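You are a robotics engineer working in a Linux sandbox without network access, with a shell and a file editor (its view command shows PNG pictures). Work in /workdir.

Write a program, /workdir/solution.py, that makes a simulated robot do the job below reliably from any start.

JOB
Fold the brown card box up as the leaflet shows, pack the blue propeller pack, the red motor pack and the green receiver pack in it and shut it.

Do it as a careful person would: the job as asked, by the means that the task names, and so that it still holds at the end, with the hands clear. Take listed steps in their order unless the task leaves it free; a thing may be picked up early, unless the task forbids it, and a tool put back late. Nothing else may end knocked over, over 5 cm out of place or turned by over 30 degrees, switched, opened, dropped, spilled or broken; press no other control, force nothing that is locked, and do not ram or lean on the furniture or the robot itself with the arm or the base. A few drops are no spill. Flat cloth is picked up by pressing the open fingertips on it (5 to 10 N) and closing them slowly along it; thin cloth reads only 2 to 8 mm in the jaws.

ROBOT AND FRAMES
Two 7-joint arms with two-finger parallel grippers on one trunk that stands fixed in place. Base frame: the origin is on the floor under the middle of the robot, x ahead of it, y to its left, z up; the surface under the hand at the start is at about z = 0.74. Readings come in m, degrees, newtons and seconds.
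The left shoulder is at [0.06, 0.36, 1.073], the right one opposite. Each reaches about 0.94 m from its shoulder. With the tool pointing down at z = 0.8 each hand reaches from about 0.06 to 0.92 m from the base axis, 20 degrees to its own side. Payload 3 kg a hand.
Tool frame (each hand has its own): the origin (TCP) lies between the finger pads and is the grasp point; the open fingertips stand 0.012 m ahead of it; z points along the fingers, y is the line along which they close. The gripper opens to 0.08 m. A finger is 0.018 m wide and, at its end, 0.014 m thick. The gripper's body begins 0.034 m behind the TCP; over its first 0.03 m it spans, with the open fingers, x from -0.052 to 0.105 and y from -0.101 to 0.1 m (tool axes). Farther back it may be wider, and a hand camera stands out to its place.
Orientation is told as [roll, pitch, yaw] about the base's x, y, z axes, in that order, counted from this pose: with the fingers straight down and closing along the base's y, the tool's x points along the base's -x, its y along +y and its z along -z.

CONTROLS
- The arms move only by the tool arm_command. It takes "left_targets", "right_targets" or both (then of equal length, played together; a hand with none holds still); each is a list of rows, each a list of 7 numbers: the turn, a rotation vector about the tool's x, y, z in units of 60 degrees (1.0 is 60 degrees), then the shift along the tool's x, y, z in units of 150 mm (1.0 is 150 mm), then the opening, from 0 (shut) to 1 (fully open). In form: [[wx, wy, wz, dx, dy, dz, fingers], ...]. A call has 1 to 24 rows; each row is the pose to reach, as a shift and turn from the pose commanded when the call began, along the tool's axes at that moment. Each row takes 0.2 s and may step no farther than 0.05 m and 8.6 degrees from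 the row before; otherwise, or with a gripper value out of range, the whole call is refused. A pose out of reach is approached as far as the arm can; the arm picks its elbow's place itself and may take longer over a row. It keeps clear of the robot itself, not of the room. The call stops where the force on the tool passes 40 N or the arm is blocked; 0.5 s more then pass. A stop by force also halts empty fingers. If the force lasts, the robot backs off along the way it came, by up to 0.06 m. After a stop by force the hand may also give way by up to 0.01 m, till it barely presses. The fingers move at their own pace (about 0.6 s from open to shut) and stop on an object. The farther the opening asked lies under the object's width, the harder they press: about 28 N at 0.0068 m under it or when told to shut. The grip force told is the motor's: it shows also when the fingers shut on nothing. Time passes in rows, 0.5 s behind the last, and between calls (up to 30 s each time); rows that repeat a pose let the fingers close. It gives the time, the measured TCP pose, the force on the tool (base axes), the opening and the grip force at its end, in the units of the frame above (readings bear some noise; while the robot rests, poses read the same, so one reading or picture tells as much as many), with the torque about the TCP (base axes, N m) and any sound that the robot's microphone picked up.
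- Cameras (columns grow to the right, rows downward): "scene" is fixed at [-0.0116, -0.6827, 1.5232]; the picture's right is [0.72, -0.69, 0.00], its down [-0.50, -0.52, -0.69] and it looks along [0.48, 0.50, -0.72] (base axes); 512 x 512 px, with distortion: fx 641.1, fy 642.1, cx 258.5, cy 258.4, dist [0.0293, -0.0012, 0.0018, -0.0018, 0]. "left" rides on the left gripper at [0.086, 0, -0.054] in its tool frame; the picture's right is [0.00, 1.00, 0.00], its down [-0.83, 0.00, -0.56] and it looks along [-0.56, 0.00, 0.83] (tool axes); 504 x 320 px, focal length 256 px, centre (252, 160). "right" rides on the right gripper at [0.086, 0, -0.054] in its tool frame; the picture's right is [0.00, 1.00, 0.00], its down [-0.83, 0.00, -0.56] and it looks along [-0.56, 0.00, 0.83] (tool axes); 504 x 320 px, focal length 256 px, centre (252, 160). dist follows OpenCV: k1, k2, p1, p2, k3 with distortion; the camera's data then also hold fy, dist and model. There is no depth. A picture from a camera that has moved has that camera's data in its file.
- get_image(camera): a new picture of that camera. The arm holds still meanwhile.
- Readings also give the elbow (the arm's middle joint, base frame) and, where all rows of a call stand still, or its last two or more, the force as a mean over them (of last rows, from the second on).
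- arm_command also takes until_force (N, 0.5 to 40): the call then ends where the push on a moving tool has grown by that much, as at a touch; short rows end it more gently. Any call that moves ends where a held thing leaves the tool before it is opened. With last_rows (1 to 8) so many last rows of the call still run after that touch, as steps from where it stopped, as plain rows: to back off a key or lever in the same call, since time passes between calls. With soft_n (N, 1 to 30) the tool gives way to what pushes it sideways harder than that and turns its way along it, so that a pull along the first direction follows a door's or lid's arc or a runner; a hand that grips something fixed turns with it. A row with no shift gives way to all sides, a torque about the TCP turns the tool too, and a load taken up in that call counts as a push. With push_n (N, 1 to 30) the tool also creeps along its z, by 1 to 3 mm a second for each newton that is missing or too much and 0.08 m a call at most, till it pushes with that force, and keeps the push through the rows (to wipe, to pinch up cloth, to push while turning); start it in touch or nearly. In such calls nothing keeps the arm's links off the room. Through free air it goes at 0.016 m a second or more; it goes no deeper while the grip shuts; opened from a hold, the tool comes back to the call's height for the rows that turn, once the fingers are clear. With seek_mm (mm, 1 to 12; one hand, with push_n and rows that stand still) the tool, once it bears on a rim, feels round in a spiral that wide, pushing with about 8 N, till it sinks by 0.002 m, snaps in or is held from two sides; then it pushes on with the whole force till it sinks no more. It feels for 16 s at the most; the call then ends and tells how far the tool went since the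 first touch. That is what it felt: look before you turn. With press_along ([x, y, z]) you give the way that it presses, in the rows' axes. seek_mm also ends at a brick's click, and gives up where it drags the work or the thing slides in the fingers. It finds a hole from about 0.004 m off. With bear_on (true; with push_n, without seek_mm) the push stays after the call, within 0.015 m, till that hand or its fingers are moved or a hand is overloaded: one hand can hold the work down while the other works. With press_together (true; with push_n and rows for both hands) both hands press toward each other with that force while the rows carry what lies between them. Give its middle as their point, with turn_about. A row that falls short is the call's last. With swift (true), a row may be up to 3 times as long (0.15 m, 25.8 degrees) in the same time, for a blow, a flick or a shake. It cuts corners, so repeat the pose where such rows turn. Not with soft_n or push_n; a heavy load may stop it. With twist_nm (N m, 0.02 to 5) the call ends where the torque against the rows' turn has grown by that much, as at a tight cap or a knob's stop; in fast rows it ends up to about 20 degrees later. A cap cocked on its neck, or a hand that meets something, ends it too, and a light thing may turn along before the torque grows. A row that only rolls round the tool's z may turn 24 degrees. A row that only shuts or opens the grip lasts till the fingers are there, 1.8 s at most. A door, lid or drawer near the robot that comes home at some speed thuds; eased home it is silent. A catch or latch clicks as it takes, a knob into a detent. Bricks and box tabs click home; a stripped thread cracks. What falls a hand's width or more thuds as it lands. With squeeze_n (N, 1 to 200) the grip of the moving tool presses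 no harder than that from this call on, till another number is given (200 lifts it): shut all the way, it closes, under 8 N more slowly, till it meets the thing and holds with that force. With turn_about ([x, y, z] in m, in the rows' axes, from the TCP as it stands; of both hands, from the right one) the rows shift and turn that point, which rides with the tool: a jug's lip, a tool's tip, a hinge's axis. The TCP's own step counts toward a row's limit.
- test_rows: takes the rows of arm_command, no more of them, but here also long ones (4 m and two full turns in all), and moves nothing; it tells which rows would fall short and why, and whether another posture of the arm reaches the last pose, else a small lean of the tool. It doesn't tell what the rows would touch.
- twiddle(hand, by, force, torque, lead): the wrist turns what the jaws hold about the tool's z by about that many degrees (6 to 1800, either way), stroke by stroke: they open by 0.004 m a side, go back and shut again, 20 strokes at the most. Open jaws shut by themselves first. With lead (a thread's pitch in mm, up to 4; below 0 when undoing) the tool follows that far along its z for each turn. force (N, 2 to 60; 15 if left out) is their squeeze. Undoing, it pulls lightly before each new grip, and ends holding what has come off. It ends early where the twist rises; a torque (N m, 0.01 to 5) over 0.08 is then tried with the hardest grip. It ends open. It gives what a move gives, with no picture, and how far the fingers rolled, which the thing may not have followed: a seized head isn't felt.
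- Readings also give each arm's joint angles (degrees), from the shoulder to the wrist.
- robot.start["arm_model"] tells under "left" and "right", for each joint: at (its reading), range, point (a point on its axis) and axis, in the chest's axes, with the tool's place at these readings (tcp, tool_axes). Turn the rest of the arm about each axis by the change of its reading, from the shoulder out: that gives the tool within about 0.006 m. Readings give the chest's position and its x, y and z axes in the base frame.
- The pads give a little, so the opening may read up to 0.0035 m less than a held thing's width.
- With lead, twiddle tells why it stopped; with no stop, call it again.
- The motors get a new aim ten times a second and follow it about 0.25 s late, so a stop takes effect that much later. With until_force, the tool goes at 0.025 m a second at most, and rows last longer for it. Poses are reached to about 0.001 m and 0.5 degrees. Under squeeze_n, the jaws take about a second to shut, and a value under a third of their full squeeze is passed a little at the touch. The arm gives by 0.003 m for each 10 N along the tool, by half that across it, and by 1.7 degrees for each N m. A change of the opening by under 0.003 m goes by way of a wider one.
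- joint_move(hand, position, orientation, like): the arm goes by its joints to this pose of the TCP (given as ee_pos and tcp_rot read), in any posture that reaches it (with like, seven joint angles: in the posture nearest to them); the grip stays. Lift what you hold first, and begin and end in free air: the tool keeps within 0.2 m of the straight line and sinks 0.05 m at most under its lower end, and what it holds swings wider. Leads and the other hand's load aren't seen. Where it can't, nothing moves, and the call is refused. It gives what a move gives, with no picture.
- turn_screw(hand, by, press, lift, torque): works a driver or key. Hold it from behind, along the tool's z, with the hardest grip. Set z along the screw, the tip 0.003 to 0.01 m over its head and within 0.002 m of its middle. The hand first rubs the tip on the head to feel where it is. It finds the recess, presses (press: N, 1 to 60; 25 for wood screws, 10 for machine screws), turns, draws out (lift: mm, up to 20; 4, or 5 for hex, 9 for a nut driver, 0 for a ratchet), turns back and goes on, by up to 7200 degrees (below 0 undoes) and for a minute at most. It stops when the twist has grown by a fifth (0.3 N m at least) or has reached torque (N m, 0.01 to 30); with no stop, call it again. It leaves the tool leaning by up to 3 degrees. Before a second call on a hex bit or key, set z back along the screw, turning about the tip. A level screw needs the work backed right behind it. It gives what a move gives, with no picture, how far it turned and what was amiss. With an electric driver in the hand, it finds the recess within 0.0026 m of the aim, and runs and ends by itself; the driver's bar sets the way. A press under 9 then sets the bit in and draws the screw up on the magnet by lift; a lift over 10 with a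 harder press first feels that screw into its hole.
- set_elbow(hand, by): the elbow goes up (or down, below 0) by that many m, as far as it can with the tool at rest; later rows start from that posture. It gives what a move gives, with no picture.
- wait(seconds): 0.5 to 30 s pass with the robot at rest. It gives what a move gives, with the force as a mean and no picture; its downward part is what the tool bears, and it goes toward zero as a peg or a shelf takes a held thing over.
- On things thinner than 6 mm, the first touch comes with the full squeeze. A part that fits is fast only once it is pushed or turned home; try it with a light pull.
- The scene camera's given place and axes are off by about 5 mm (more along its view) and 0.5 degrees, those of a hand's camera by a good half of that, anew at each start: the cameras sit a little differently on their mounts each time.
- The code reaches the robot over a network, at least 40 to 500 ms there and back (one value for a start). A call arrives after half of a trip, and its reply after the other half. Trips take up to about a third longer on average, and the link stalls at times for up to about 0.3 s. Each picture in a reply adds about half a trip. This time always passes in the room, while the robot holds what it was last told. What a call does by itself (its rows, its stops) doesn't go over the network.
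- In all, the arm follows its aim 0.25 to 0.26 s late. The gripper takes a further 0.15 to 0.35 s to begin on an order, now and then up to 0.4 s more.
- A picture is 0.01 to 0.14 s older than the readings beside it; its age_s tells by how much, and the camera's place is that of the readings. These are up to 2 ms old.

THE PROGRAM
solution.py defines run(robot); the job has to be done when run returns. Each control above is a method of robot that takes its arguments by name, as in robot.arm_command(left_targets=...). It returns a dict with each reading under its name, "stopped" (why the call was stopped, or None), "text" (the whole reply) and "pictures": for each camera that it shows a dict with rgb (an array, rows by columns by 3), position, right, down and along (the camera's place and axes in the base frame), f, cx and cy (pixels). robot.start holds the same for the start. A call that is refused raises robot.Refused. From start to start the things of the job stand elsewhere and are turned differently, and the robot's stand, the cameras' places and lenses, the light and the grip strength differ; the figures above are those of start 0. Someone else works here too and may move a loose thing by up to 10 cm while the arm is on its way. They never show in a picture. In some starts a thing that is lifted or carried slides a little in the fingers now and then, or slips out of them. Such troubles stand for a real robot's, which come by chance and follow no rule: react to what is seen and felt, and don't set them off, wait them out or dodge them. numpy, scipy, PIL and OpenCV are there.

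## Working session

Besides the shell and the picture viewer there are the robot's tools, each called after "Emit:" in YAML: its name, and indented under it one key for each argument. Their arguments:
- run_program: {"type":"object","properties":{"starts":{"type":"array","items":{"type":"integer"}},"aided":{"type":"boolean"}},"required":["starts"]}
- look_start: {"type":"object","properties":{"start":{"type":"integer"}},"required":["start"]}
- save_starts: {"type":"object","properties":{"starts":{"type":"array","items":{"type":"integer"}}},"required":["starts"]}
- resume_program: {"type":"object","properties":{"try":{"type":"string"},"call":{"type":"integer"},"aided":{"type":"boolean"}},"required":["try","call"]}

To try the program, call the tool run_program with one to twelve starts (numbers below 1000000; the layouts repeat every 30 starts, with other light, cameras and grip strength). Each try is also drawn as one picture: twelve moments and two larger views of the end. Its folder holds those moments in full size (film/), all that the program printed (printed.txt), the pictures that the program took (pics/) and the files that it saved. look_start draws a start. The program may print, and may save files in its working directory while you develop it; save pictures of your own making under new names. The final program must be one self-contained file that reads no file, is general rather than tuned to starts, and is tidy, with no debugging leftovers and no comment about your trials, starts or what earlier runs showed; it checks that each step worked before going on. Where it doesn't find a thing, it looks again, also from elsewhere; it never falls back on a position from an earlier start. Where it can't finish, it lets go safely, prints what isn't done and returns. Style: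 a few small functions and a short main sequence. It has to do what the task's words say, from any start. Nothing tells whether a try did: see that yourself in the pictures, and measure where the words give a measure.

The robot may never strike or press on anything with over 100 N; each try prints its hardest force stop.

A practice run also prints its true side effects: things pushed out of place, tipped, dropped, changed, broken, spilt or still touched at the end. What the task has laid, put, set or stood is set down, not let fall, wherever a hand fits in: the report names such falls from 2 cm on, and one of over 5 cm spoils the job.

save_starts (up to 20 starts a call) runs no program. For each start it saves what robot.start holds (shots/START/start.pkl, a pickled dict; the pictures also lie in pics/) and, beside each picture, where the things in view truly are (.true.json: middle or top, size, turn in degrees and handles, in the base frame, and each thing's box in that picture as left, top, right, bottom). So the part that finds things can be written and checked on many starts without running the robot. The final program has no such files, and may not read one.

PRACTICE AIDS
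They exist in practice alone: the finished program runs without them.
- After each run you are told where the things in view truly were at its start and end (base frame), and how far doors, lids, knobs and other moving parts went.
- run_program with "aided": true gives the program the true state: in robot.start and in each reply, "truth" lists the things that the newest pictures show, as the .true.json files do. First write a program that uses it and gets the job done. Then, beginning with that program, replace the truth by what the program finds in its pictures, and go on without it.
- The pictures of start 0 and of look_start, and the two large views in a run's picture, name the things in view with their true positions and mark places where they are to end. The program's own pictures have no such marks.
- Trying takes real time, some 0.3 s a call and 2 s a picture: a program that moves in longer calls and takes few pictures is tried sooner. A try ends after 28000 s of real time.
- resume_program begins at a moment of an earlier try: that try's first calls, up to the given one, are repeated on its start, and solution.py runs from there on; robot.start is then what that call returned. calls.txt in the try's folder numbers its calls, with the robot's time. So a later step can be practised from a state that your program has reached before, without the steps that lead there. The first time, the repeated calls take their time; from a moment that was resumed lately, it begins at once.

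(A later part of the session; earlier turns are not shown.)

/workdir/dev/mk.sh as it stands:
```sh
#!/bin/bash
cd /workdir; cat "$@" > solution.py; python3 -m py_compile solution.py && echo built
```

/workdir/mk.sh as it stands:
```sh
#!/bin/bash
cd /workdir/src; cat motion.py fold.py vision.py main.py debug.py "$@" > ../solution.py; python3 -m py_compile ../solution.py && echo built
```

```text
truly, at the end (base frame, m): brown card box middle [0.417, -0.083, 0.742], turned 179.0 degrees; blue propeller pack middle [0.391, 0.129, 0.749], turned -26.0 degrees; brown card box inside top [0.417, -0.085, 0.743], turned 179.0 degrees; red motor pack middle [0.551, 0.09, 0.75], turned -56.0 degrees; green receiver pack middle [0.579, 0.172, 0.748], turned -29.0 degrees; brown card box wall top middle [0.419, 0.001, 0.793], turned to 82.4 degrees (shut 90.0, open 0.0); brown card box inner wall middle [0.419, -0.003, 0.768], turned to 96.8 degrees (shut 90.0, open 0.0); brown card box front wall middle [0.419, 0.004, 0.767], turned to 89.5 degrees (shut 90.0, open 0.0); brown card box left lid wing middle [0.498, -0.307, 0.75], turned to 23.9 degrees (shut 90.0, open 0.0); brown card box lid middle [0.413, -0.302, 0.741], turned to 0.0 degrees (shut 90.0, open 0.0); brown card box left back ear middle [0.459, -0.169, 0.768], turned to 86.9 degrees (shut 90.0, open 0.0); brown card box left side middle [0.489, -0.084, 0.767], turned to 88.8 degrees (shut 90.0, open 0.0); brown card box back wall middle [0.415, -0.195, 0.742], turned to -0.0 degrees (shut 90.0, open 0.0); brown card box right back ear middle [0.372, -0.166, 0.768], turned to 88.6 degrees (shut 90.0, open 0.0); brown card box right side middle [0.345, -0.082, 0.767], turned to 88.8 degrees (shut 90.0, open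 0.0); brown card box right lid wing middle [0.326, -0.304, 0.745], turned to 9.7 degrees (shut 90.0, open 0.0)
truly, parts that move: brown card box left back ear turns from 90 (shut) to 0 (open) degrees: 0 at the start, 0 to 168 on the way, 86.9 at the end; brown card box left side turns from 90 (shut) to 0 (open) degrees: -0 at the start, -0 to 126.1 on the way, 88.8 at the end; brown card box left lid wing turns from 90 (shut) to 0 (open) degrees: 0 at the start, 0 to 51.9 on the way, 23.9 at the end; brown card box back wall turns from 90 (shut) to 0 (open) degrees: -0 at the start, -0.6 to 1.8 on the way, -0 at the end; brown card box lid turns from 90 (shut) to 0 (open) degrees: 0 at the start, -0.5 to 0.9 on the way, 0 at the end; brown card box left front ear turns from 90 (shut) to 0 (open) degrees: -0 at the start, -0 to 167.1 on the way, 89.6 at the end; brown card box right back ear turns from 90 (shut) to 0 (open) degrees: 0 at the start, 0 to 167.6 on the way, 88.6 at the end; brown card box inner wall turns from 90 (shut) to 0 (open) degrees: 0 at the start, 0 to 109.4 on the way, 96.8 at the end
Stopped: could not fold the near wing to 19 degrees. Not done: crease the lid, pack the packs, shut the box.

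start 216: the program ran to its end; ended at 842 s after 358 calls; force stops 1, the hardest at 40 N; side effects: none; picture: runs/115_start216/film.png
truly, at the start (base frame, m): brown card box middle [0.482, -0.015, 0.741], turned 162.0 degrees; blue propeller pack middle [0.401, 0.175, 0.749], turned -174.0 degrees; brown card box inside top [0.481, -0.017, 0.743], turned 162.0 degrees; red motor pack middle [0.513, 0.232, 0.75], turned 68.0 degrees; green receiver pack middle [0.673, 0.172, 0.748], turned -143.0 degrees; brown card box inner wall middle [0.534, 0.146, 0.741], turned to -0.0 degrees (shut 90.0, open 0.0); brown card box right back ear middle [0.355, -0.092, 0.741], turned to 0.0 degrees (shut 90.0, open 0.0); brown card box right side middle [0.39, 0.015, 0.741], turned to -0.0 degrees (shut 90.0, open 0.0); brown card box back wall middle [0.447, -0.122, 0.741], turned to -0.0 degrees (shut 90.0, open 0.0); brown card box wall top middle [0.525, 0.119, 0.741], turned to -0.0 degrees (shut 90.0, open 0.0); brown card box front wall middle [0.517, 0.091, 0.741], turned to -0.0 degrees (shut 90.0, open 0.0); brown card box right lid wing middle [0.331, -0.2, 0.741], turned to 0.0 degrees (shut 90.0, open 0.0); brown card box left back ear middle [0.54, -0.152, 0.741], turned to 0.0 degrees (shut 90.0, open 0.0); brown card box lid middle [0.414, -0.224, 0.741], turned to 0.0 degrees (shut 90.0, open 0.0); brown card box right front ear middle [0.424, 0.122, 0.741], turned to -0.0 degrees (shut 90.0, open 0.0); brown card box left side middle [0.574, -0.045, 0.741], turned to -0.0 degrees (shut 90.0, open 0.0)
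truly, at the end (base frame, m): brown card box middle [0.463, -0.016, 0.741], turned 178.0 degrees; brown card box wall top middle [0.465, 0.067, 0.793], turned to 84.7 degrees (shut 90.0, open 0.0); brown card box lid flap middle [0.465, 0.059, 0.774], turned to 88.0 degrees (shut 90.0, open 0.0); brown card box inner wall middle [0.465, 0.063, 0.768], turned to 94.4 degrees (shut 90.0, open 0.0); brown card box front wall middle [0.465, 0.07, 0.767], turned to 89.5 degrees (shut 90.0, open 0.0); brown card box lid middle [0.462, -0.024, 0.794], turned to 91.6 degrees (shut 90.0, open 0.0); brown card box left lid wing middle [0.53, -0.022, 0.774], turned to 88.8 degrees (shut 90.0, open 0.0); brown card box left side middle [0.535, -0.018, 0.767], turned to 89.1 degrees (shut 90.0, open 0.0); brown card box back wall middle [0.46, -0.104, 0.767], turned to 87.5 degrees (shut 90.0, open 0.0); brown card box right lid wing middle [0.396, -0.018, 0.774], turned to 90.0 degrees (shut 90.0, open 0.0); brown card box right side middle [0.391, -0.014, 0.767], turned to 89.1 degrees (shut 90.0, open 0.0); box leaflet middle [0.749, -0.12, 0.873], turned -90.0 degrees; bearing carton middle [0.783, 0.088, 1.243], turned -87.0 degrees; label carton middle [0.783, -0.175, 1.249], turned -94.0 degrees; skid carton middle [0.783, -0.003, 1.255], turned -92.0 degrees; lamp strip carton middle [0.783, -0.267, 1.262], turned -87.0 degrees
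truly, parts that move: brown card box inner wall turns from 90 (shut) to 0 (open) degrees: -0 at the start, -0 to 109.5 on the way, 94.4 at the end; brown card box right back ear turns from 90 (shut) to 0 (open) degrees: 0 at the start, 0 to 166.4 on the way, 89.6 at the end; brown card box right side turns from 90 (shut) to 0 (open) degrees: -0 at the start, -0.5 to 125.9 on the way, 89.1 at the end; brown card box back wall turns from 90 (shut) to 0 (open) degrees: -0 at the start, -0.8 to 90.5 on the way, 87.5 at the end; brown card box wall top turns from 90 (shut) to 0 (open) degrees: -0 at the start, -0.1 to 97.4 on the way, 84.7 at the end; brown card box front wall turns from 90 (shut) to 0 (open) degrees: -0 at the start, -0.4 to 90.5 on the way, 89.5 at the end; brown card box right lid wing turns from 90 (shut) to 0 (open) degrees: 0 at the start, -0.1 to 172 on the way, 90 at the end; brown card box left back ear turns from 90 (shut) to 0 (open) degrees: 0 at the start, 0 to 165.3 on the way, 89.6 at the end
The box is folded, packed and shut.

start 217: the program ran to its end; ended at 862 s after 394 calls; force stops 1, the hardest at 40 N; side effects: none; picture: runs/115_start217/film.png
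truly, at the start (base frame, m): brown card box middle [0.358, -0.147, 0.741], turned -169.0 degrees; blue propeller pack middle [0.345, 0.102, 0.749], turned 32.0 degrees; brown card box inside top [0.358, -0.149, 0.743], turned -169.0 degrees; red motor pack middle [0.434, 0.057, 0.75], turned -14.0 degrees; green receiver pack middle [0.55, 0.115, 0.748], turned -161.0 degrees; label carton middle [0.683, -0.225, 1.249], turned -94.0 degrees; box leaflet middle [0.642, -0.232, 0.873], turned -90.0 degrees; lamp strip carton middle [0.683, -0.317, 1.262], turned -87.0 degrees; brown card box left back ear middle [0.475, -0.238, 0.741], turned to 0.0 degrees (shut 90.0, open 0.0); brown card box left lid wing middle [0.487, -0.348, 0.741], turned to 0.0 degrees (shut 90.0, open 0.0); brown card box left side middle [0.453, -0.128, 0.741], turned to -0.0 degrees (shut 90.0, open 0.0); brown card box left front ear middle [0.431, -0.018, 0.741], turned to -0.0 degrees (shut 90.0, open 0.0); brown card box back wall middle [0.38, -0.257, 0.741], turned to -0.0 degrees (shut 90.0, open 0.0); brown card box lid middle [0.401, -0.362, 0.741], turned to 0.0 degrees (shut 90.0, open 0.0); brown card box inner wall middle [0.325, 0.019, 0.741], turned to 0.0 degrees (shut 90.0, open 0.0); brown card box wall top middle [0.33, -0.009, 0.741], turned to -0.0 degrees (shut 90.0, open 0.0)
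truly, at the end (base frame, m): brown card box middle [0.356, 0.028, 0.741], turned 179.0 degrees; brown card box wall top middle [0.357, 0.112, 0.793], turned to 89.6 degrees (shut 90.0, open 0.0); brown card box lid flap middle [0.357, 0.103, 0.772], turned to 87.4 degrees (shut 90.0, open 0.0); brown card box front wall middle [0.357, 0.115, 0.767], turned to 89.4 degrees (shut 90.0, open 0.0); brown card box inner wall middle [0.357, 0.108, 0.767], turned to 89.6 degrees (shut 90.0, open 0.0); brown card box lid middle [0.356, 0.021, 0.793], turned to 92.2 degrees (shut 90.0, open 0.0); brown card box left lid wing middle [0.423, 0.024, 0.773], turned to 88.8 degrees (shut 90.0, open 0.0); brown card box left side middle [0.428, 0.027, 0.767], turned to 89.2 degrees (shut 90.0, open 0.0); brown card box back wall middle [0.355, -0.06, 0.767], turned to 87.5 degrees (shut 90.0, open 0.0); brown card box right lid wing middle [0.288, 0.025, 0.773], turned to 88.9 degrees (shut 90.0, open 0.0); brown card box right side middle [0.284, 0.029, 0.767], turned to 89.2 degrees (shut 90.0, open 0.0); box leaflet middle [0.642, -0.232, 0.873], turned -90.0 degrees; label carton middle [0.683, -0.225, 1.249], turned -94.0 degrees; lamp strip carton middle [0.683, -0.317, 1.262], turned -87.0 degrees
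truly, parts that move: brown card box left back ear turns from 90 (shut) to 0 (open) degrees: 0 at the start, 0 to 165.8 on the way, 89.5 at the end; brown card box left lid wing turns from 90 (shut) to 0 (open) degrees: 0 at the start, 0 to 172 on the way, 88.8 at the end; brown card box left side turns from 90 (shut) to 0 (open) degrees: -0 at the start, -0 to 126.2 on the way, 89.2 at the end; brown card box left front ear turns from 90 (shut) to 0 (open) degrees: -0 at the start, -0 to 168.1 on the way, 89.6 at the end; brown card box back wall turns from 90 (shut) to 0 (open) degrees: -0 at the start, -0.4 to 90.5 on the way, 87.5 at the end; brown card box lid turns from 90 (shut) to 0 (open) degrees: 0 at the start, -1.3 to 92.2 on the way, 92.2 at the end; brown card box inner wall turns from 90 (shut) to 0 (open) degrees: 0 at the start, 0 to 109.2 on the way, 89.6 at the end; brown card box wall top turns from 90 (shut) to 0 (open) degrees: -0 at the start, -0.1 to 97.5 on the way, 89.6 at the end
While trying to fold the front wall to 33 degrees: a move was stopped: stopped in row 6 (left hand): the arm was blocked (hand on something outside); the commanded pose is now the measured one
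The box is folded, packed and shut.

start 218: the program ran to its end; ended at 744 s after 319 calls; force stops 0; side effects: none; picture: runs/115_start218/film.png
truly, at the start (base frame, m): brown card box middle [0.467, -0.104, 0.741], turned -175.0 degrees; blue propeller pack middle [0.387, 0.23, 0.749], turned 150.0 degrees; brown card box inside top [0.467, -0.106, 0.743], turned -175.0 degrees; red motor pack middle [0.593, 0.15, 0.75], turned -180.0 degrees; green receiver pack middle [0.478, 0.168, 0.748], turned 114.0 degrees; label carton middle [0.733, -0.175, 1.249], turned -94.0 degrees; box leaflet middle [0.699, -0.12, 0.873], turned -90.0 degrees; brown card box back wall middle [0.477, -0.216, 0.741], turned to -0.0 degrees (shut 90.0, open 0.0); brown card box left back ear middle [0.573, -0.207, 0.741], turned to 0.0 degrees (shut 90.0, open 0.0); brown card box left side middle [0.564, -0.096, 0.741], turned to -0.0 degrees (shut 90.0, open 0.0); brown card box right back ear middle [0.38, -0.223, 0.741], turned to 0.0 degrees (shut 90.0, open 0.0); brown card box right side middle [0.37, -0.112, 0.741], turned to -0.0 degrees (shut 90.0, open 0.0); brown card box lid middle [0.486, -0.322, 0.741], turned to 0.0 degrees (shut 90.0, open 0.0); brown card box left lid wing middle [0.572, -0.318, 0.741], turned to 0.0 degrees (shut 90.0, open 0.0); brown card box front wall middle [0.458, 0.008, 0.741], turned to -0.0 degrees (shut 90.0, open 0.0); brown card box right lid wing middle [0.399, -0.333, 0.741], turned to 0.0 degrees (shut 90.0, open 0.0)
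truly, at the end (base frame, m): brown card box middle [0.417, -0.067, 0.741], turned 178.0 degrees; brown card box wall top middle [0.42, 0.016, 0.793], turned to 86.3 degrees (shut 90.0, open 0.0); brown card box lid flap middle [0.419, 0.008, 0.771], turned to 87.1 degrees (shut 90.0, open 0.0); brown card box front wall middle [0.42, 0.02, 0.767], turned to 89.4 degrees (shut 90.0, open 0.0); brown card box inner wall middle [0.42, 0.013, 0.768], turned to 92.9 degrees (shut 90.0, open 0.0); brown card box lid middle [0.417, -0.074, 0.792], turned to 92.5 degrees (shut 90.0, open 0.0); brown card box left lid wing middle [0.484, -0.073, 0.773], turned to 89.0 degrees (shut 90.0, open 0.0); brown card box left side middle [0.489, -0.069, 0.767], turned to 89.3 degrees (shut 90.0, open 0.0); brown card box back wall middle [0.415, -0.155, 0.767], turned to 87.5 degrees (shut 90.0, open 0.0); brown card box right lid wing middle [0.349, -0.069, 0.773], turned to 88.1 degrees (shut 90.0, open 0.0); brown card box right side middle [0.345, -0.065, 0.767], turned to 89.3 degrees (shut 90.0, open 0.0); box leaflet middle [0.699, -0.12, 0.873], turned -90.0 degrees; label carton middle [0.733, -0.175, 1.249], turned -94.0 degrees
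truly, parts that move: brown card box back wall turns from 90 (shut) to 0 (open) degrees: -0 at the start, -0.7 to 90.5 on the way, 87.5 at the end; brown card box left back ear turns from 90 (shut) to 0 (open) degrees: 0 at the start, 0 to 166.3 on the way, 89.6 at the end; brown card box left side turns from 90 (shut) to 0 (open) degrees: -0 at the start, -0 to 124.4 on the way, 89.3 at the end; brown card box right back ear turns from 90 (shut) to 0 (open) degrees: 0 at the start, 0 to 166.7 on the way, 89.6 at the end; brown card box right side turns from 90 (shut) to 0 (open) degrees: -0 at the start, -0.1 to 127.5 on the way, 89.3 at the end; brown card box lid turns from 90 (shut) to 0 (open) degrees: 0 at the start, -1.3 to 92.5 on the way, 92.5 at the end; brown card box left lid wing turns from 90 (shut) to 0 (open) degrees: 0 at the start, 0 to 171.9 on the way, 89 at the end; brown card box front wall turns from 90 (shut) to 0 (open) degrees: -0 at the start, -0.5 to 90.5 on the way, 89.4 at the end
The box is folded, packed and shut.

start 219: the program ran to its end; ended at 777 s after 374 calls; force stops 1, the hardest at 40 N; side effects: none; picture: runs/115_start219/film.png
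truly, at the start (base frame, m): brown card box middle [0.502, -0.188, 0.741], turned -177.0 degrees; blue propeller pack middle [0.666, 0.072, 0.749], turned 75.0 degrees; brown card box inside top [0.502, -0.19, 0.743], turned -177.0 degrees; red motor pack middle [0.398, 0.06, 0.75], turned 99.0 degrees; green receiver pack middle [0.561, 0.085, 0.748], turned -19.0 degrees; box leaflet middle [0.749, -0.27, 0.873], turned -90.0 degrees; brown card box left back ear middle [0.605, -0.294, 0.741], turned to 0.0 degrees (shut 90.0, open 0.0); brown card box back wall middle [0.508, -0.3, 0.741], turned to -0.0 degrees (shut 90.0, open 0.0); brown card box left lid wing middle [0.602, -0.405, 0.741], turned to 0.0 degrees (shut 90.0, open 0.0); brown card box lid middle [0.515, -0.407, 0.741], turned to 0.0 degrees (shut 90.0, open 0.0); brown card box left side middle [0.599, -0.182, 0.741], turned to -0.0 degrees (shut 90.0, open 0.0); brown card box right back ear middle [0.412, -0.305, 0.741], turned to 0.0 degrees (shut 90.0, open 0.0); brown card box right lid wing middle [0.428, -0.415, 0.741], turned to 0.0 degrees (shut 90.0, open 0.0); brown card box lid flap middle [0.521, -0.509, 0.741], turned to 0.0 degrees (shut 90.0, open 0.0); label carton middle [0.783, -0.325, 1.249], turned -94.0 degrees; brown card box right side middle [0.405, -0.194, 0.741], turned to -0.0 degrees (shut 90.0, open 0.0)
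truly, at the end (base frame, m): brown card box middle [0.465, -0.044, 0.741], turned 180.0 degrees; brown card box wall top middle [0.465, 0.04, 0.793], turned to 87.5 degrees (shut 90.0, open 0.0); brown card box lid flap middle [0.465, 0.031, 0.774], turned to 87.9 degrees (shut 90.0, open 0.0); brown card box front wall middle [0.465, 0.043, 0.767], turned to 89.4 degrees (shut 90.0, open 0.0); brown card box inner wall middle [0.465, 0.036, 0.768], turned to 91.7 degrees (shut 90.0, open 0.0); brown card box lid middle [0.464, -0.051, 0.794], turned to 91.7 degrees (shut 90.0, open 0.0); brown card box left lid wing middle [0.532, -0.048, 0.774], turned to 89.0 degrees (shut 90.0, open 0.0); brown card box left side middle [0.536, -0.044, 0.767], turned to 89.2 degrees (shut 90.0, open 0.0); brown card box back wall middle [0.464, -0.132, 0.767], turned to 87.5 degrees (shut 90.0, open 0.0); brown card box right lid wing middle [0.397, -0.047, 0.774], turned to 87.8 degrees (shut 90.0, open 0.0); brown card box right side middle [0.393, -0.043, 0.767], turned to 89.2 degrees (shut 90.0, open 0.0); box leaflet middle [0.749, -0.27, 0.873], turned -90.0 degrees; label carton middle [0.783, -0.325, 1.249], turned -94.0 degrees
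truly, parts that move: brown card box left back ear turns from 90 (shut) to 0 (open) degrees: 0 at the start, 0 to 166.7 on the way, 89.5 at the end; brown card box back wall turns from 90 (shut) to 0 (open) degrees: -0 at the start, -0.8 to 90.5 on the way, 87.5 at the end; brown card box left lid wing turns from 90 (shut) to 0 (open) degrees: 0 at the start, 0 to 172 on the way, 89 at the end; brown card box lid turns from 90 (shut) to 0 (open) degrees: 0 at the start, -0.4 to 91.7 on the way, 91.7 at the end; brown card box left side turns from 90 (shut) to 0 (open) degrees: -0 at the start, -0 to 128.5 on the way, 89.2 at the end; brown card box right back ear turns from 90 (shut) to 0 (open) degrees: 0 at the start, 0 to 167.2 on the way, 89.5 at the end; brown card box right lid wing turns from 90 (shut) to 0 (open) degrees: 0 at the start, 0 to 170.9 on the way, 87.8 at the end; brown card box lid flap turns from 90 (shut) to 0 (open) degrees: 0 at the start, -3.4 to 104.2 on the way, 87.9 at the end
The box is folded, packed and shut.

start 220: the program ran to its end; ended at 765 s after 360 calls; force stops 1, the hardest at 40 N; side effects: none; picture: runs/115_start220/film.png
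truly, at the start (base frame, m): brown card box middle [0.391, -0.208, 0.741], turned -174.0 degrees; blue propeller pack middle [0.362, 0.103, 0.749], turned 23.0 degrees; brown card box inside top [0.392, -0.209, 0.743], turned -174.0 degrees; red motor pack middle [0.542, 0.076, 0.75], turned -159.0 degrees; green receiver pack middle [0.574, 0.143, 0.748], turned 0.0 degrees; box leaflet middle [0.635, -0.201, 0.873], turned -90.0 degrees; brown card box left side middle [0.488, -0.197, 0.741], turned to -0.0 degrees (shut 90.0, open 0.0); brown card box left back ear middle [0.5, -0.308, 0.741], turned to 0.0 degrees (shut 90.0, open 0.0); brown card box back wall middle [0.404, -0.319, 0.741], turned to -0.0 degrees (shut 90.0, open 0.0); brown card box left front ear middle [0.475, -0.085, 0.741], turned to -0.0 degrees (shut 90.0, open 0.0); brown card box front wall middle [0.379, -0.096, 0.741], turned to -0.0 degrees (shut 90.0, open 0.0); brown card box right side middle [0.295, -0.218, 0.741], turned to -0.0 degrees (shut 90.0, open 0.0); brown card box right back ear middle [0.307, -0.329, 0.741], turned to 0.0 degrees (shut 90.0, open 0.0); brown card box left lid wing middle [0.502, -0.419, 0.741], turned to 0.0 degrees (shut 90.0, open 0.0); brown card box wall top middle [0.376, -0.067, 0.741], turned to -0.0 degrees (shut 90.0, open 0.0); brown card box lid middle [0.415, -0.426, 0.741], turned to 0.0 degrees (shut 90.0, open 0.0)
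truly, at the end (base frame, m): brown card box middle [0.354, 0.033, 0.741], turned 179.0 degrees; blue propeller pack middle [0.354, -0.005, 0.752], turned 0.0 degrees; brown card box inside top [0.354, 0.031, 0.743], turned 179.0 degrees; red motor pack middle [0.391, 0.062, 0.753], turned -91.0 degrees; green receiver pack middle [0.328, 0.064, 0.751], turned 0.0 degrees; brown card box wall top middle [0.355, 0.117, 0.792], turned to 91.2 degrees (shut 90.0, open 0.0); brown card box lid flap middle [0.355, 0.108, 0.773], turned to 87.7 degrees (shut 90.0, open 0.0); brown card box front wall middle [0.355, 0.12, 0.767], turned to 89.4 degrees (shut 90.0, open 0.0); brown card box inner wall middle [0.355, 0.113, 0.767], turned to 88.0 degrees (shut 90.0, open 0.0); brown card box lid middle [0.354, 0.026, 0.793], turned to 91.9 degrees (shut 90.0, open 0.0); brown card box back wall middle [0.353, -0.055, 0.767], turned to 87.5 degrees (shut 90.0, open 0.0); brown card box right back ear middle [0.31, -0.05, 0.767], turned to 89.4 degrees (shut 90.0, open 0.0); brown card box right lid wing middle [0.286, 0.03, 0.774], turned to 89.1 degrees (shut 90.0, open 0.0); brown card box left side middle [0.426, 0.032, 0.767], turned to 89.3 degrees (shut 90.0, open 0.0); brown card box right side middle [0.282, 0.034, 0.767], turned to 89.3 degrees (shut 90.0, open 0.0); box leaflet middle [0.635, -0.201, 0.873], turned -90.0 degrees
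truly, parts that move: brown card box left side turns from 90 (shut) to 0 (open) degrees: -0 at the start, -0 to 123.1 on the way, 89.3 at the end; brown card box left back ear turns from 90 (shut) to 0 (open) degrees: 0 at the start, 0 to 167.7 on the way, 89.4 at the end; brown card box back wall turns from 90 (shut) to 0 (open) degrees: -0 at the start, -0.7 to 90.5 on the way, 87.5 at the end; brown card box left front ear turns from 90 (shut) to 0 (open) degrees: -0 at the start, -0 to 167.5 on the way, 89.6 at the end; brown card box front wall turns from 90 (shut) to 0 (open) degrees: -0 at the start, -0.4 to 90.5 on the way, 89.4 at the end; brown card box right side turns from 90 (shut) to 0 (open) degrees: -0 at the start, -0 to 128 on the way, 89.3 at the end; brown card box right back ear turns from 90 (shut) to 0 (open) degrees: 0 at the start, 0 to 167.5 on the way, 89.4 at the end; brown card box left lid wing turns from 90 (shut) to 0 (open) degrees: 0 at the start, 0 to 172 on the way, 88.3 at the end
While standing back: a move was stopped: out of reach
While standing back: a move was stopped: out of reach
While standing back: a move was stopped: out of reach
While standing back: a move was stopped: out of reach
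Stopped: the box was not found. Not done: shut the box.

start 221: the program ran to its end; ended at 713 s after 327 calls; force stops 0; side effects: none; picture: runs/115_start221/film.png
truly, at the start (base frame, m): brown card box middle [0.471, -0.012, 0.741], turned 173.0 degrees; blue propeller pack middle [0.431, 0.246, 0.749], turned 149.0 degrees; brown card box inside top [0.471, -0.013, 0.743], turned 173.0 degrees; red motor pack middle [0.523, 0.285, 0.75], turned -91.0 degrees; green receiver pack middle [0.609, 0.233, 0.748], turned -31.0 degrees; lens carton middle [0.783, -0.041, 1.247], turned -89.0 degrees; label carton middle [0.783, -0.125, 1.249], turned -94.0 degrees; box leaflet middle [0.749, -0.07, 0.873], turned -90.0 degrees; brown card box left side middle [0.567, -0.023, 0.741], turned to -0.0 degrees (shut 90.0, open 0.0); brown card box left front ear middle [0.581, 0.088, 0.741], turned to -0.0 degrees (shut 90.0, open 0.0); brown card box left back ear middle [0.554, -0.134, 0.741], turned to 0.0 degrees (shut 90.0, open 0.0); brown card box front wall middle [0.484, 0.1, 0.741], turned to -0.0 degrees (shut 90.0, open 0.0); brown card box back wall middle [0.457, -0.123, 0.741], turned to -0.0 degrees (shut 90.0, open 0.0); brown card box wall top middle [0.488, 0.128, 0.741], turned to -0.0 degrees (shut 90.0, open 0.0); brown card box inner wall middle [0.491, 0.157, 0.741], turned to 0.0 degrees (shut 90.0, open 0.0); brown card box left lid wing middle [0.53, -0.243, 0.741], turned to 0.0 degrees (shut 90.0, open 0.0)
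truly, at the end (base frame, m): brown card box middle [0.466, -0.002, 0.741], turned 178.0 degrees; brown card box wall top middle [0.468, 0.082, 0.793], turned to 85.0 degrees (shut 90.0, open 0.0); brown card box lid flap middle [0.468, 0.073, 0.775], turned to 88.1 degrees (shut 90.0, open 0.0); brown card box inner wall middle [0.468, 0.078, 0.768], turned to 94.1 degrees (shut 90.0, open 0.0); brown card box front wall middle [0.468, 0.085, 0.767], turned to 89.5 degrees (shut 90.0, open 0.0); brown card box lid middle [0.466, -0.009, 0.794], turned to 91.4 degrees (shut 90.0, open 0.0); brown card box left lid wing middle [0.533, -0.007, 0.774], turned to 88.6 degrees (shut 90.0, open 0.0); brown card box left side middle [0.538, -0.004, 0.767], turned to 89.1 degrees (shut 90.0, open 0.0); brown card box back wall middle [0.463, -0.09, 0.767], turned to 87.5 degrees (shut 90.0, open 0.0); brown card box right lid wing middle [0.398, -0.004, 0.774], turned to 89.1 degrees (shut 90.0, open 0.0); brown card box right side middle [0.394, 0.0, 0.767], turned to 89.1 degrees (shut 90.0, open 0.0); box leaflet middle [0.749, -0.07, 0.873], turned -90.0 degrees; label carton middle [0.783, -0.125, 1.249], turned -94.0 degrees; lens carton middle [0.783, -0.041, 1.247], turned -89.0 degrees
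truly, parts that move: brown card box left side turns from 90 (shut) to 0 (open) degrees: -0 at the start, -0 to 125.6 on the way, 89.1 at the end; brown card box left front ear turns from 90 (shut) to 0 (open) degrees: -0 at the start, -0 to 166.2 on the way, 89.6 at the end; brown card box left back ear turns from 90 (shut) to 0 (open) degrees: 0 at the start, 0 to 166.3 on the way, 89.6 at the end; brown card box front wall turns from 90 (shut) to 0 (open) degrees: -0 at the start, -0.6 to 90.5 on the way, 89.5 at the end; brown card box back wall turns from 90 (shut) to 0 (open) degrees: -0 at the start, -0.5 to 90.5 on the way, 87.5 at the end; brown card box wall top turns from 90 (shut) to 0 (open) degrees: -0 at the start, -0.1 to 97.2 on the way, 85 at the end; brown card box inner wall turns from 90 (shut) to 0 (open) degrees: 0 at the start, 0 to 109.3 on the way, 94.1 at the end; brown card box left lid wing turns from 90 (shut) to 0 (open) degrees: 0 at the start, 0 to 171.1 on the way, 88.6 at the end
The box is folded, packed and shut.
```

```bash
cd /workdir; ls runs/115_start215; cat runs/115_start215/printed.txt; sed -n '175,250p' runs/115_start215/calls.txt | cut -c1-260
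```

```text
calls.txt
film
film.png
pics
printed.txt
solution.py
Stopped: could not fold the near wing to 19 degrees. Not done: crease the lid, pack the packs, shut the box.
175 394.0 s arm_command
176 395.5 s arm_command
177 396.9 s arm_command
178 398.3 s arm_command
179 402.2 s arm_command
180 404.6 s arm_command
181 409.3 s arm_command
182 409.4 s get_image
183 409.6 s get_image
184 413.7 s arm_command
185 417.1 s arm_command
186 418.3 s arm_command
187 419.6 s arm_command
188 421.8 s arm_command
189 423.0 s arm_command
190 424.5 s arm_command
191 425.9 s arm_command
192 427.5 s arm_command
193 429.0 s arm_command
194 430.4 s arm_command
195 431.8 s arm_command
196 433.2 s arm_command
197 437.1 s arm_command
198 439.5 s arm_command
199 443.8 s arm_command
200 443.9 s get_image
201 444.1 s get_image
202 448.2 s arm_command
203 451.6 s arm_command
204 452.9 s arm_command
205 454.1 s arm_command
206 456.3 s arm_command
207 457.7 s arm_command
208 459.1 s arm_command
209 460.6 s arm_command
210 462.0 s arm_command
211 463.4 s arm_command
212 464.8 s arm_command
213 466.3 s arm_command
214 467.7 s arm_command
215 469.1 s arm_command
216 470.6 s arm_command
217 472.2 s arm_command
218 473.6 s wait
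219 477.4 s arm_command
220 479.9 s arm_command
221 484.1 s arm_command
222 484.2 s get_image
223 484.4 s get_image
224 488.6 s arm_command
225 492.0 s arm_command
226 493.2 s arm_command
227 494.5 s arm_command
228 496.7 s arm_command
229 497.9 s arm_command
230 499.4 s arm_command
231 500.8 s arm_command
232 502.2 s arm_command
233 503.6 s arm_command
234 505.1 s arm_command
235 506.5 s arm_command
236 508.0 s arm_command
237 509.4 s arm_command
238 510.8 s arm_command
239 512.2 s arm_command
240 516.1 s arm_command
241 518.7 s arm_command
242 522.9 s arm_command
243 523.3 s get_image
244 523.5 s get_image
245 524.8 s arm_command
246 525.8 s arm_command
247 526.8 s arm_command
```

View /workdir/runs/115_start215/film.png

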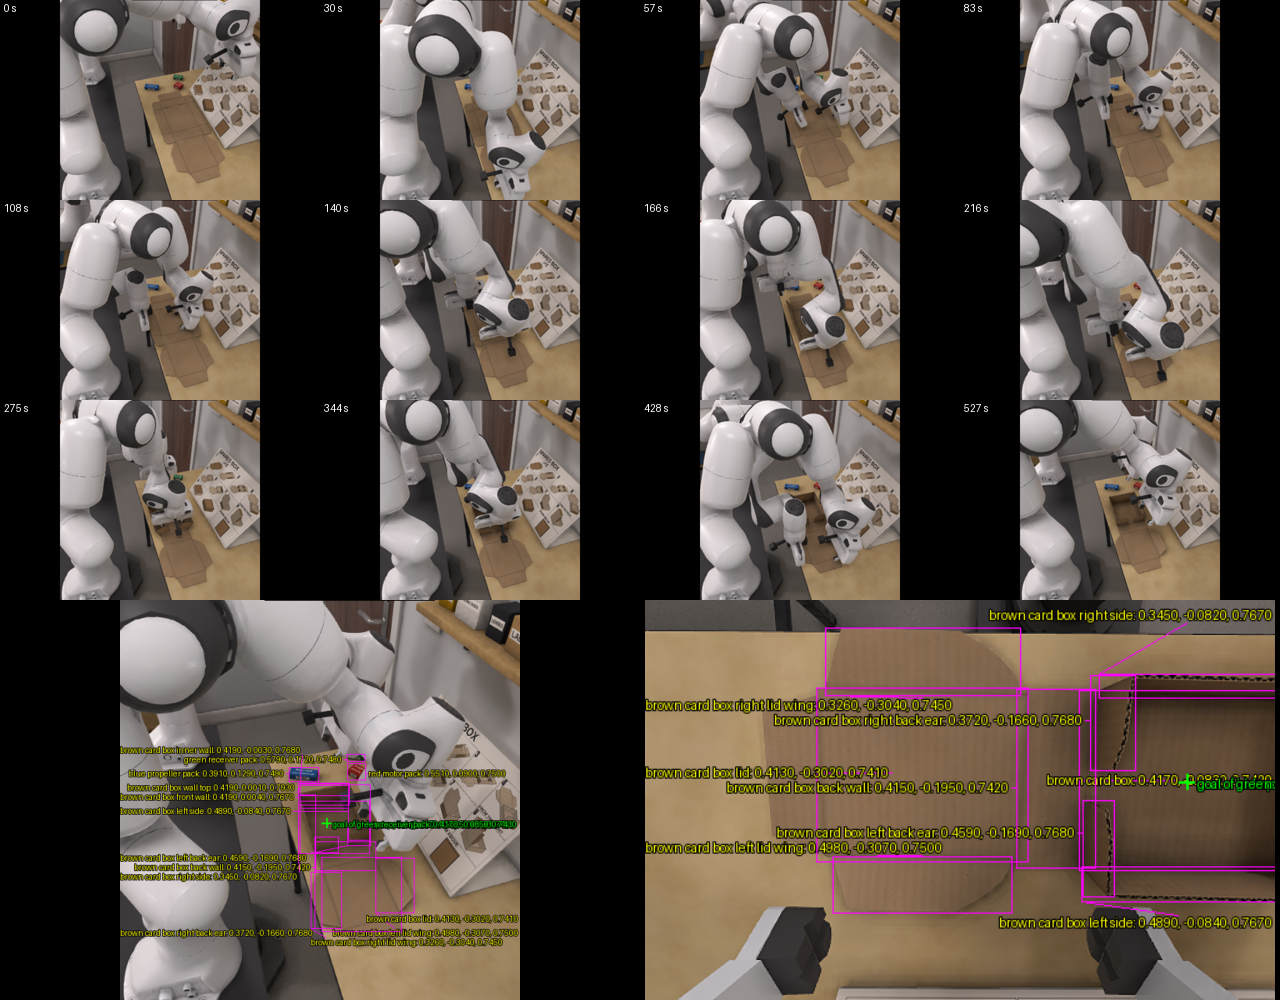

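View /workdir/runs/115_start220/film.png

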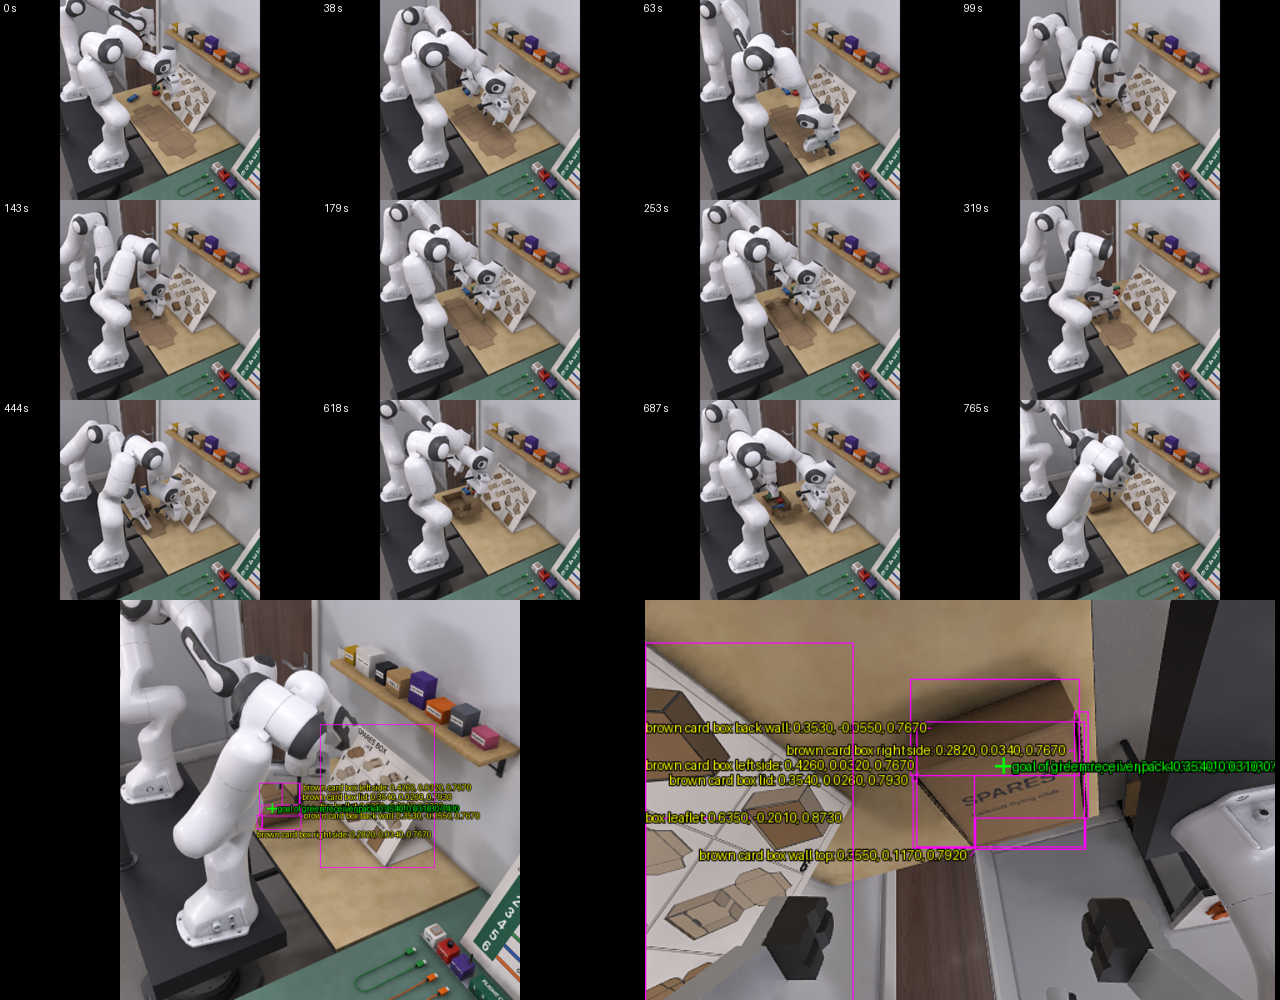

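```bash
cd /workdir; ./mk.sh; cat dev/tr.sh dev/g.sh; ls runs | grep -E "start(5|35|65|95|10|40|70|100)$"
```

```text
built
# troubles of a run
for d in /workdir/runs/$1_*; do echo "== $(basename $d)"; grep -n "^While\|^Not done\|^The \|Error" $d/log.txt | sed 's/While trying to //' | cut -c1-${2:-170}; grep -A12 Traceback $d/printed.txt | tail -4; done
# run start pattern [width]
grep -E "$3" /workdir/runs/$1_start$2/log.txt | sed -E 's/  +/ /g; s/\[ /[/g; s/ \]/]/g' | cut -c1-${4:-180}
048_start5
049_start5
050_start5
051_start5
052_start5
053_start5
054_start5
055_start5
056_start5
057_start5
058_start5
059_start5
060_start5
061_start5
062_start5
063_start5
064_start5
065_start5
066_start5
067_start5
068_start5
069_start5
070_start5
071_start5
072_start5
073_start5
074_start5
075_start5
076_start5
077_start5
078_start5
079_start5
080_start5
081_start5
082_start5
083_start5
084_start5
085_start5
086_start10
088_start5
089_start10
102_start5
103_start10
109_start35
109_start40
110_start35
111_start35
111_start5
111_start65
113_start70
```

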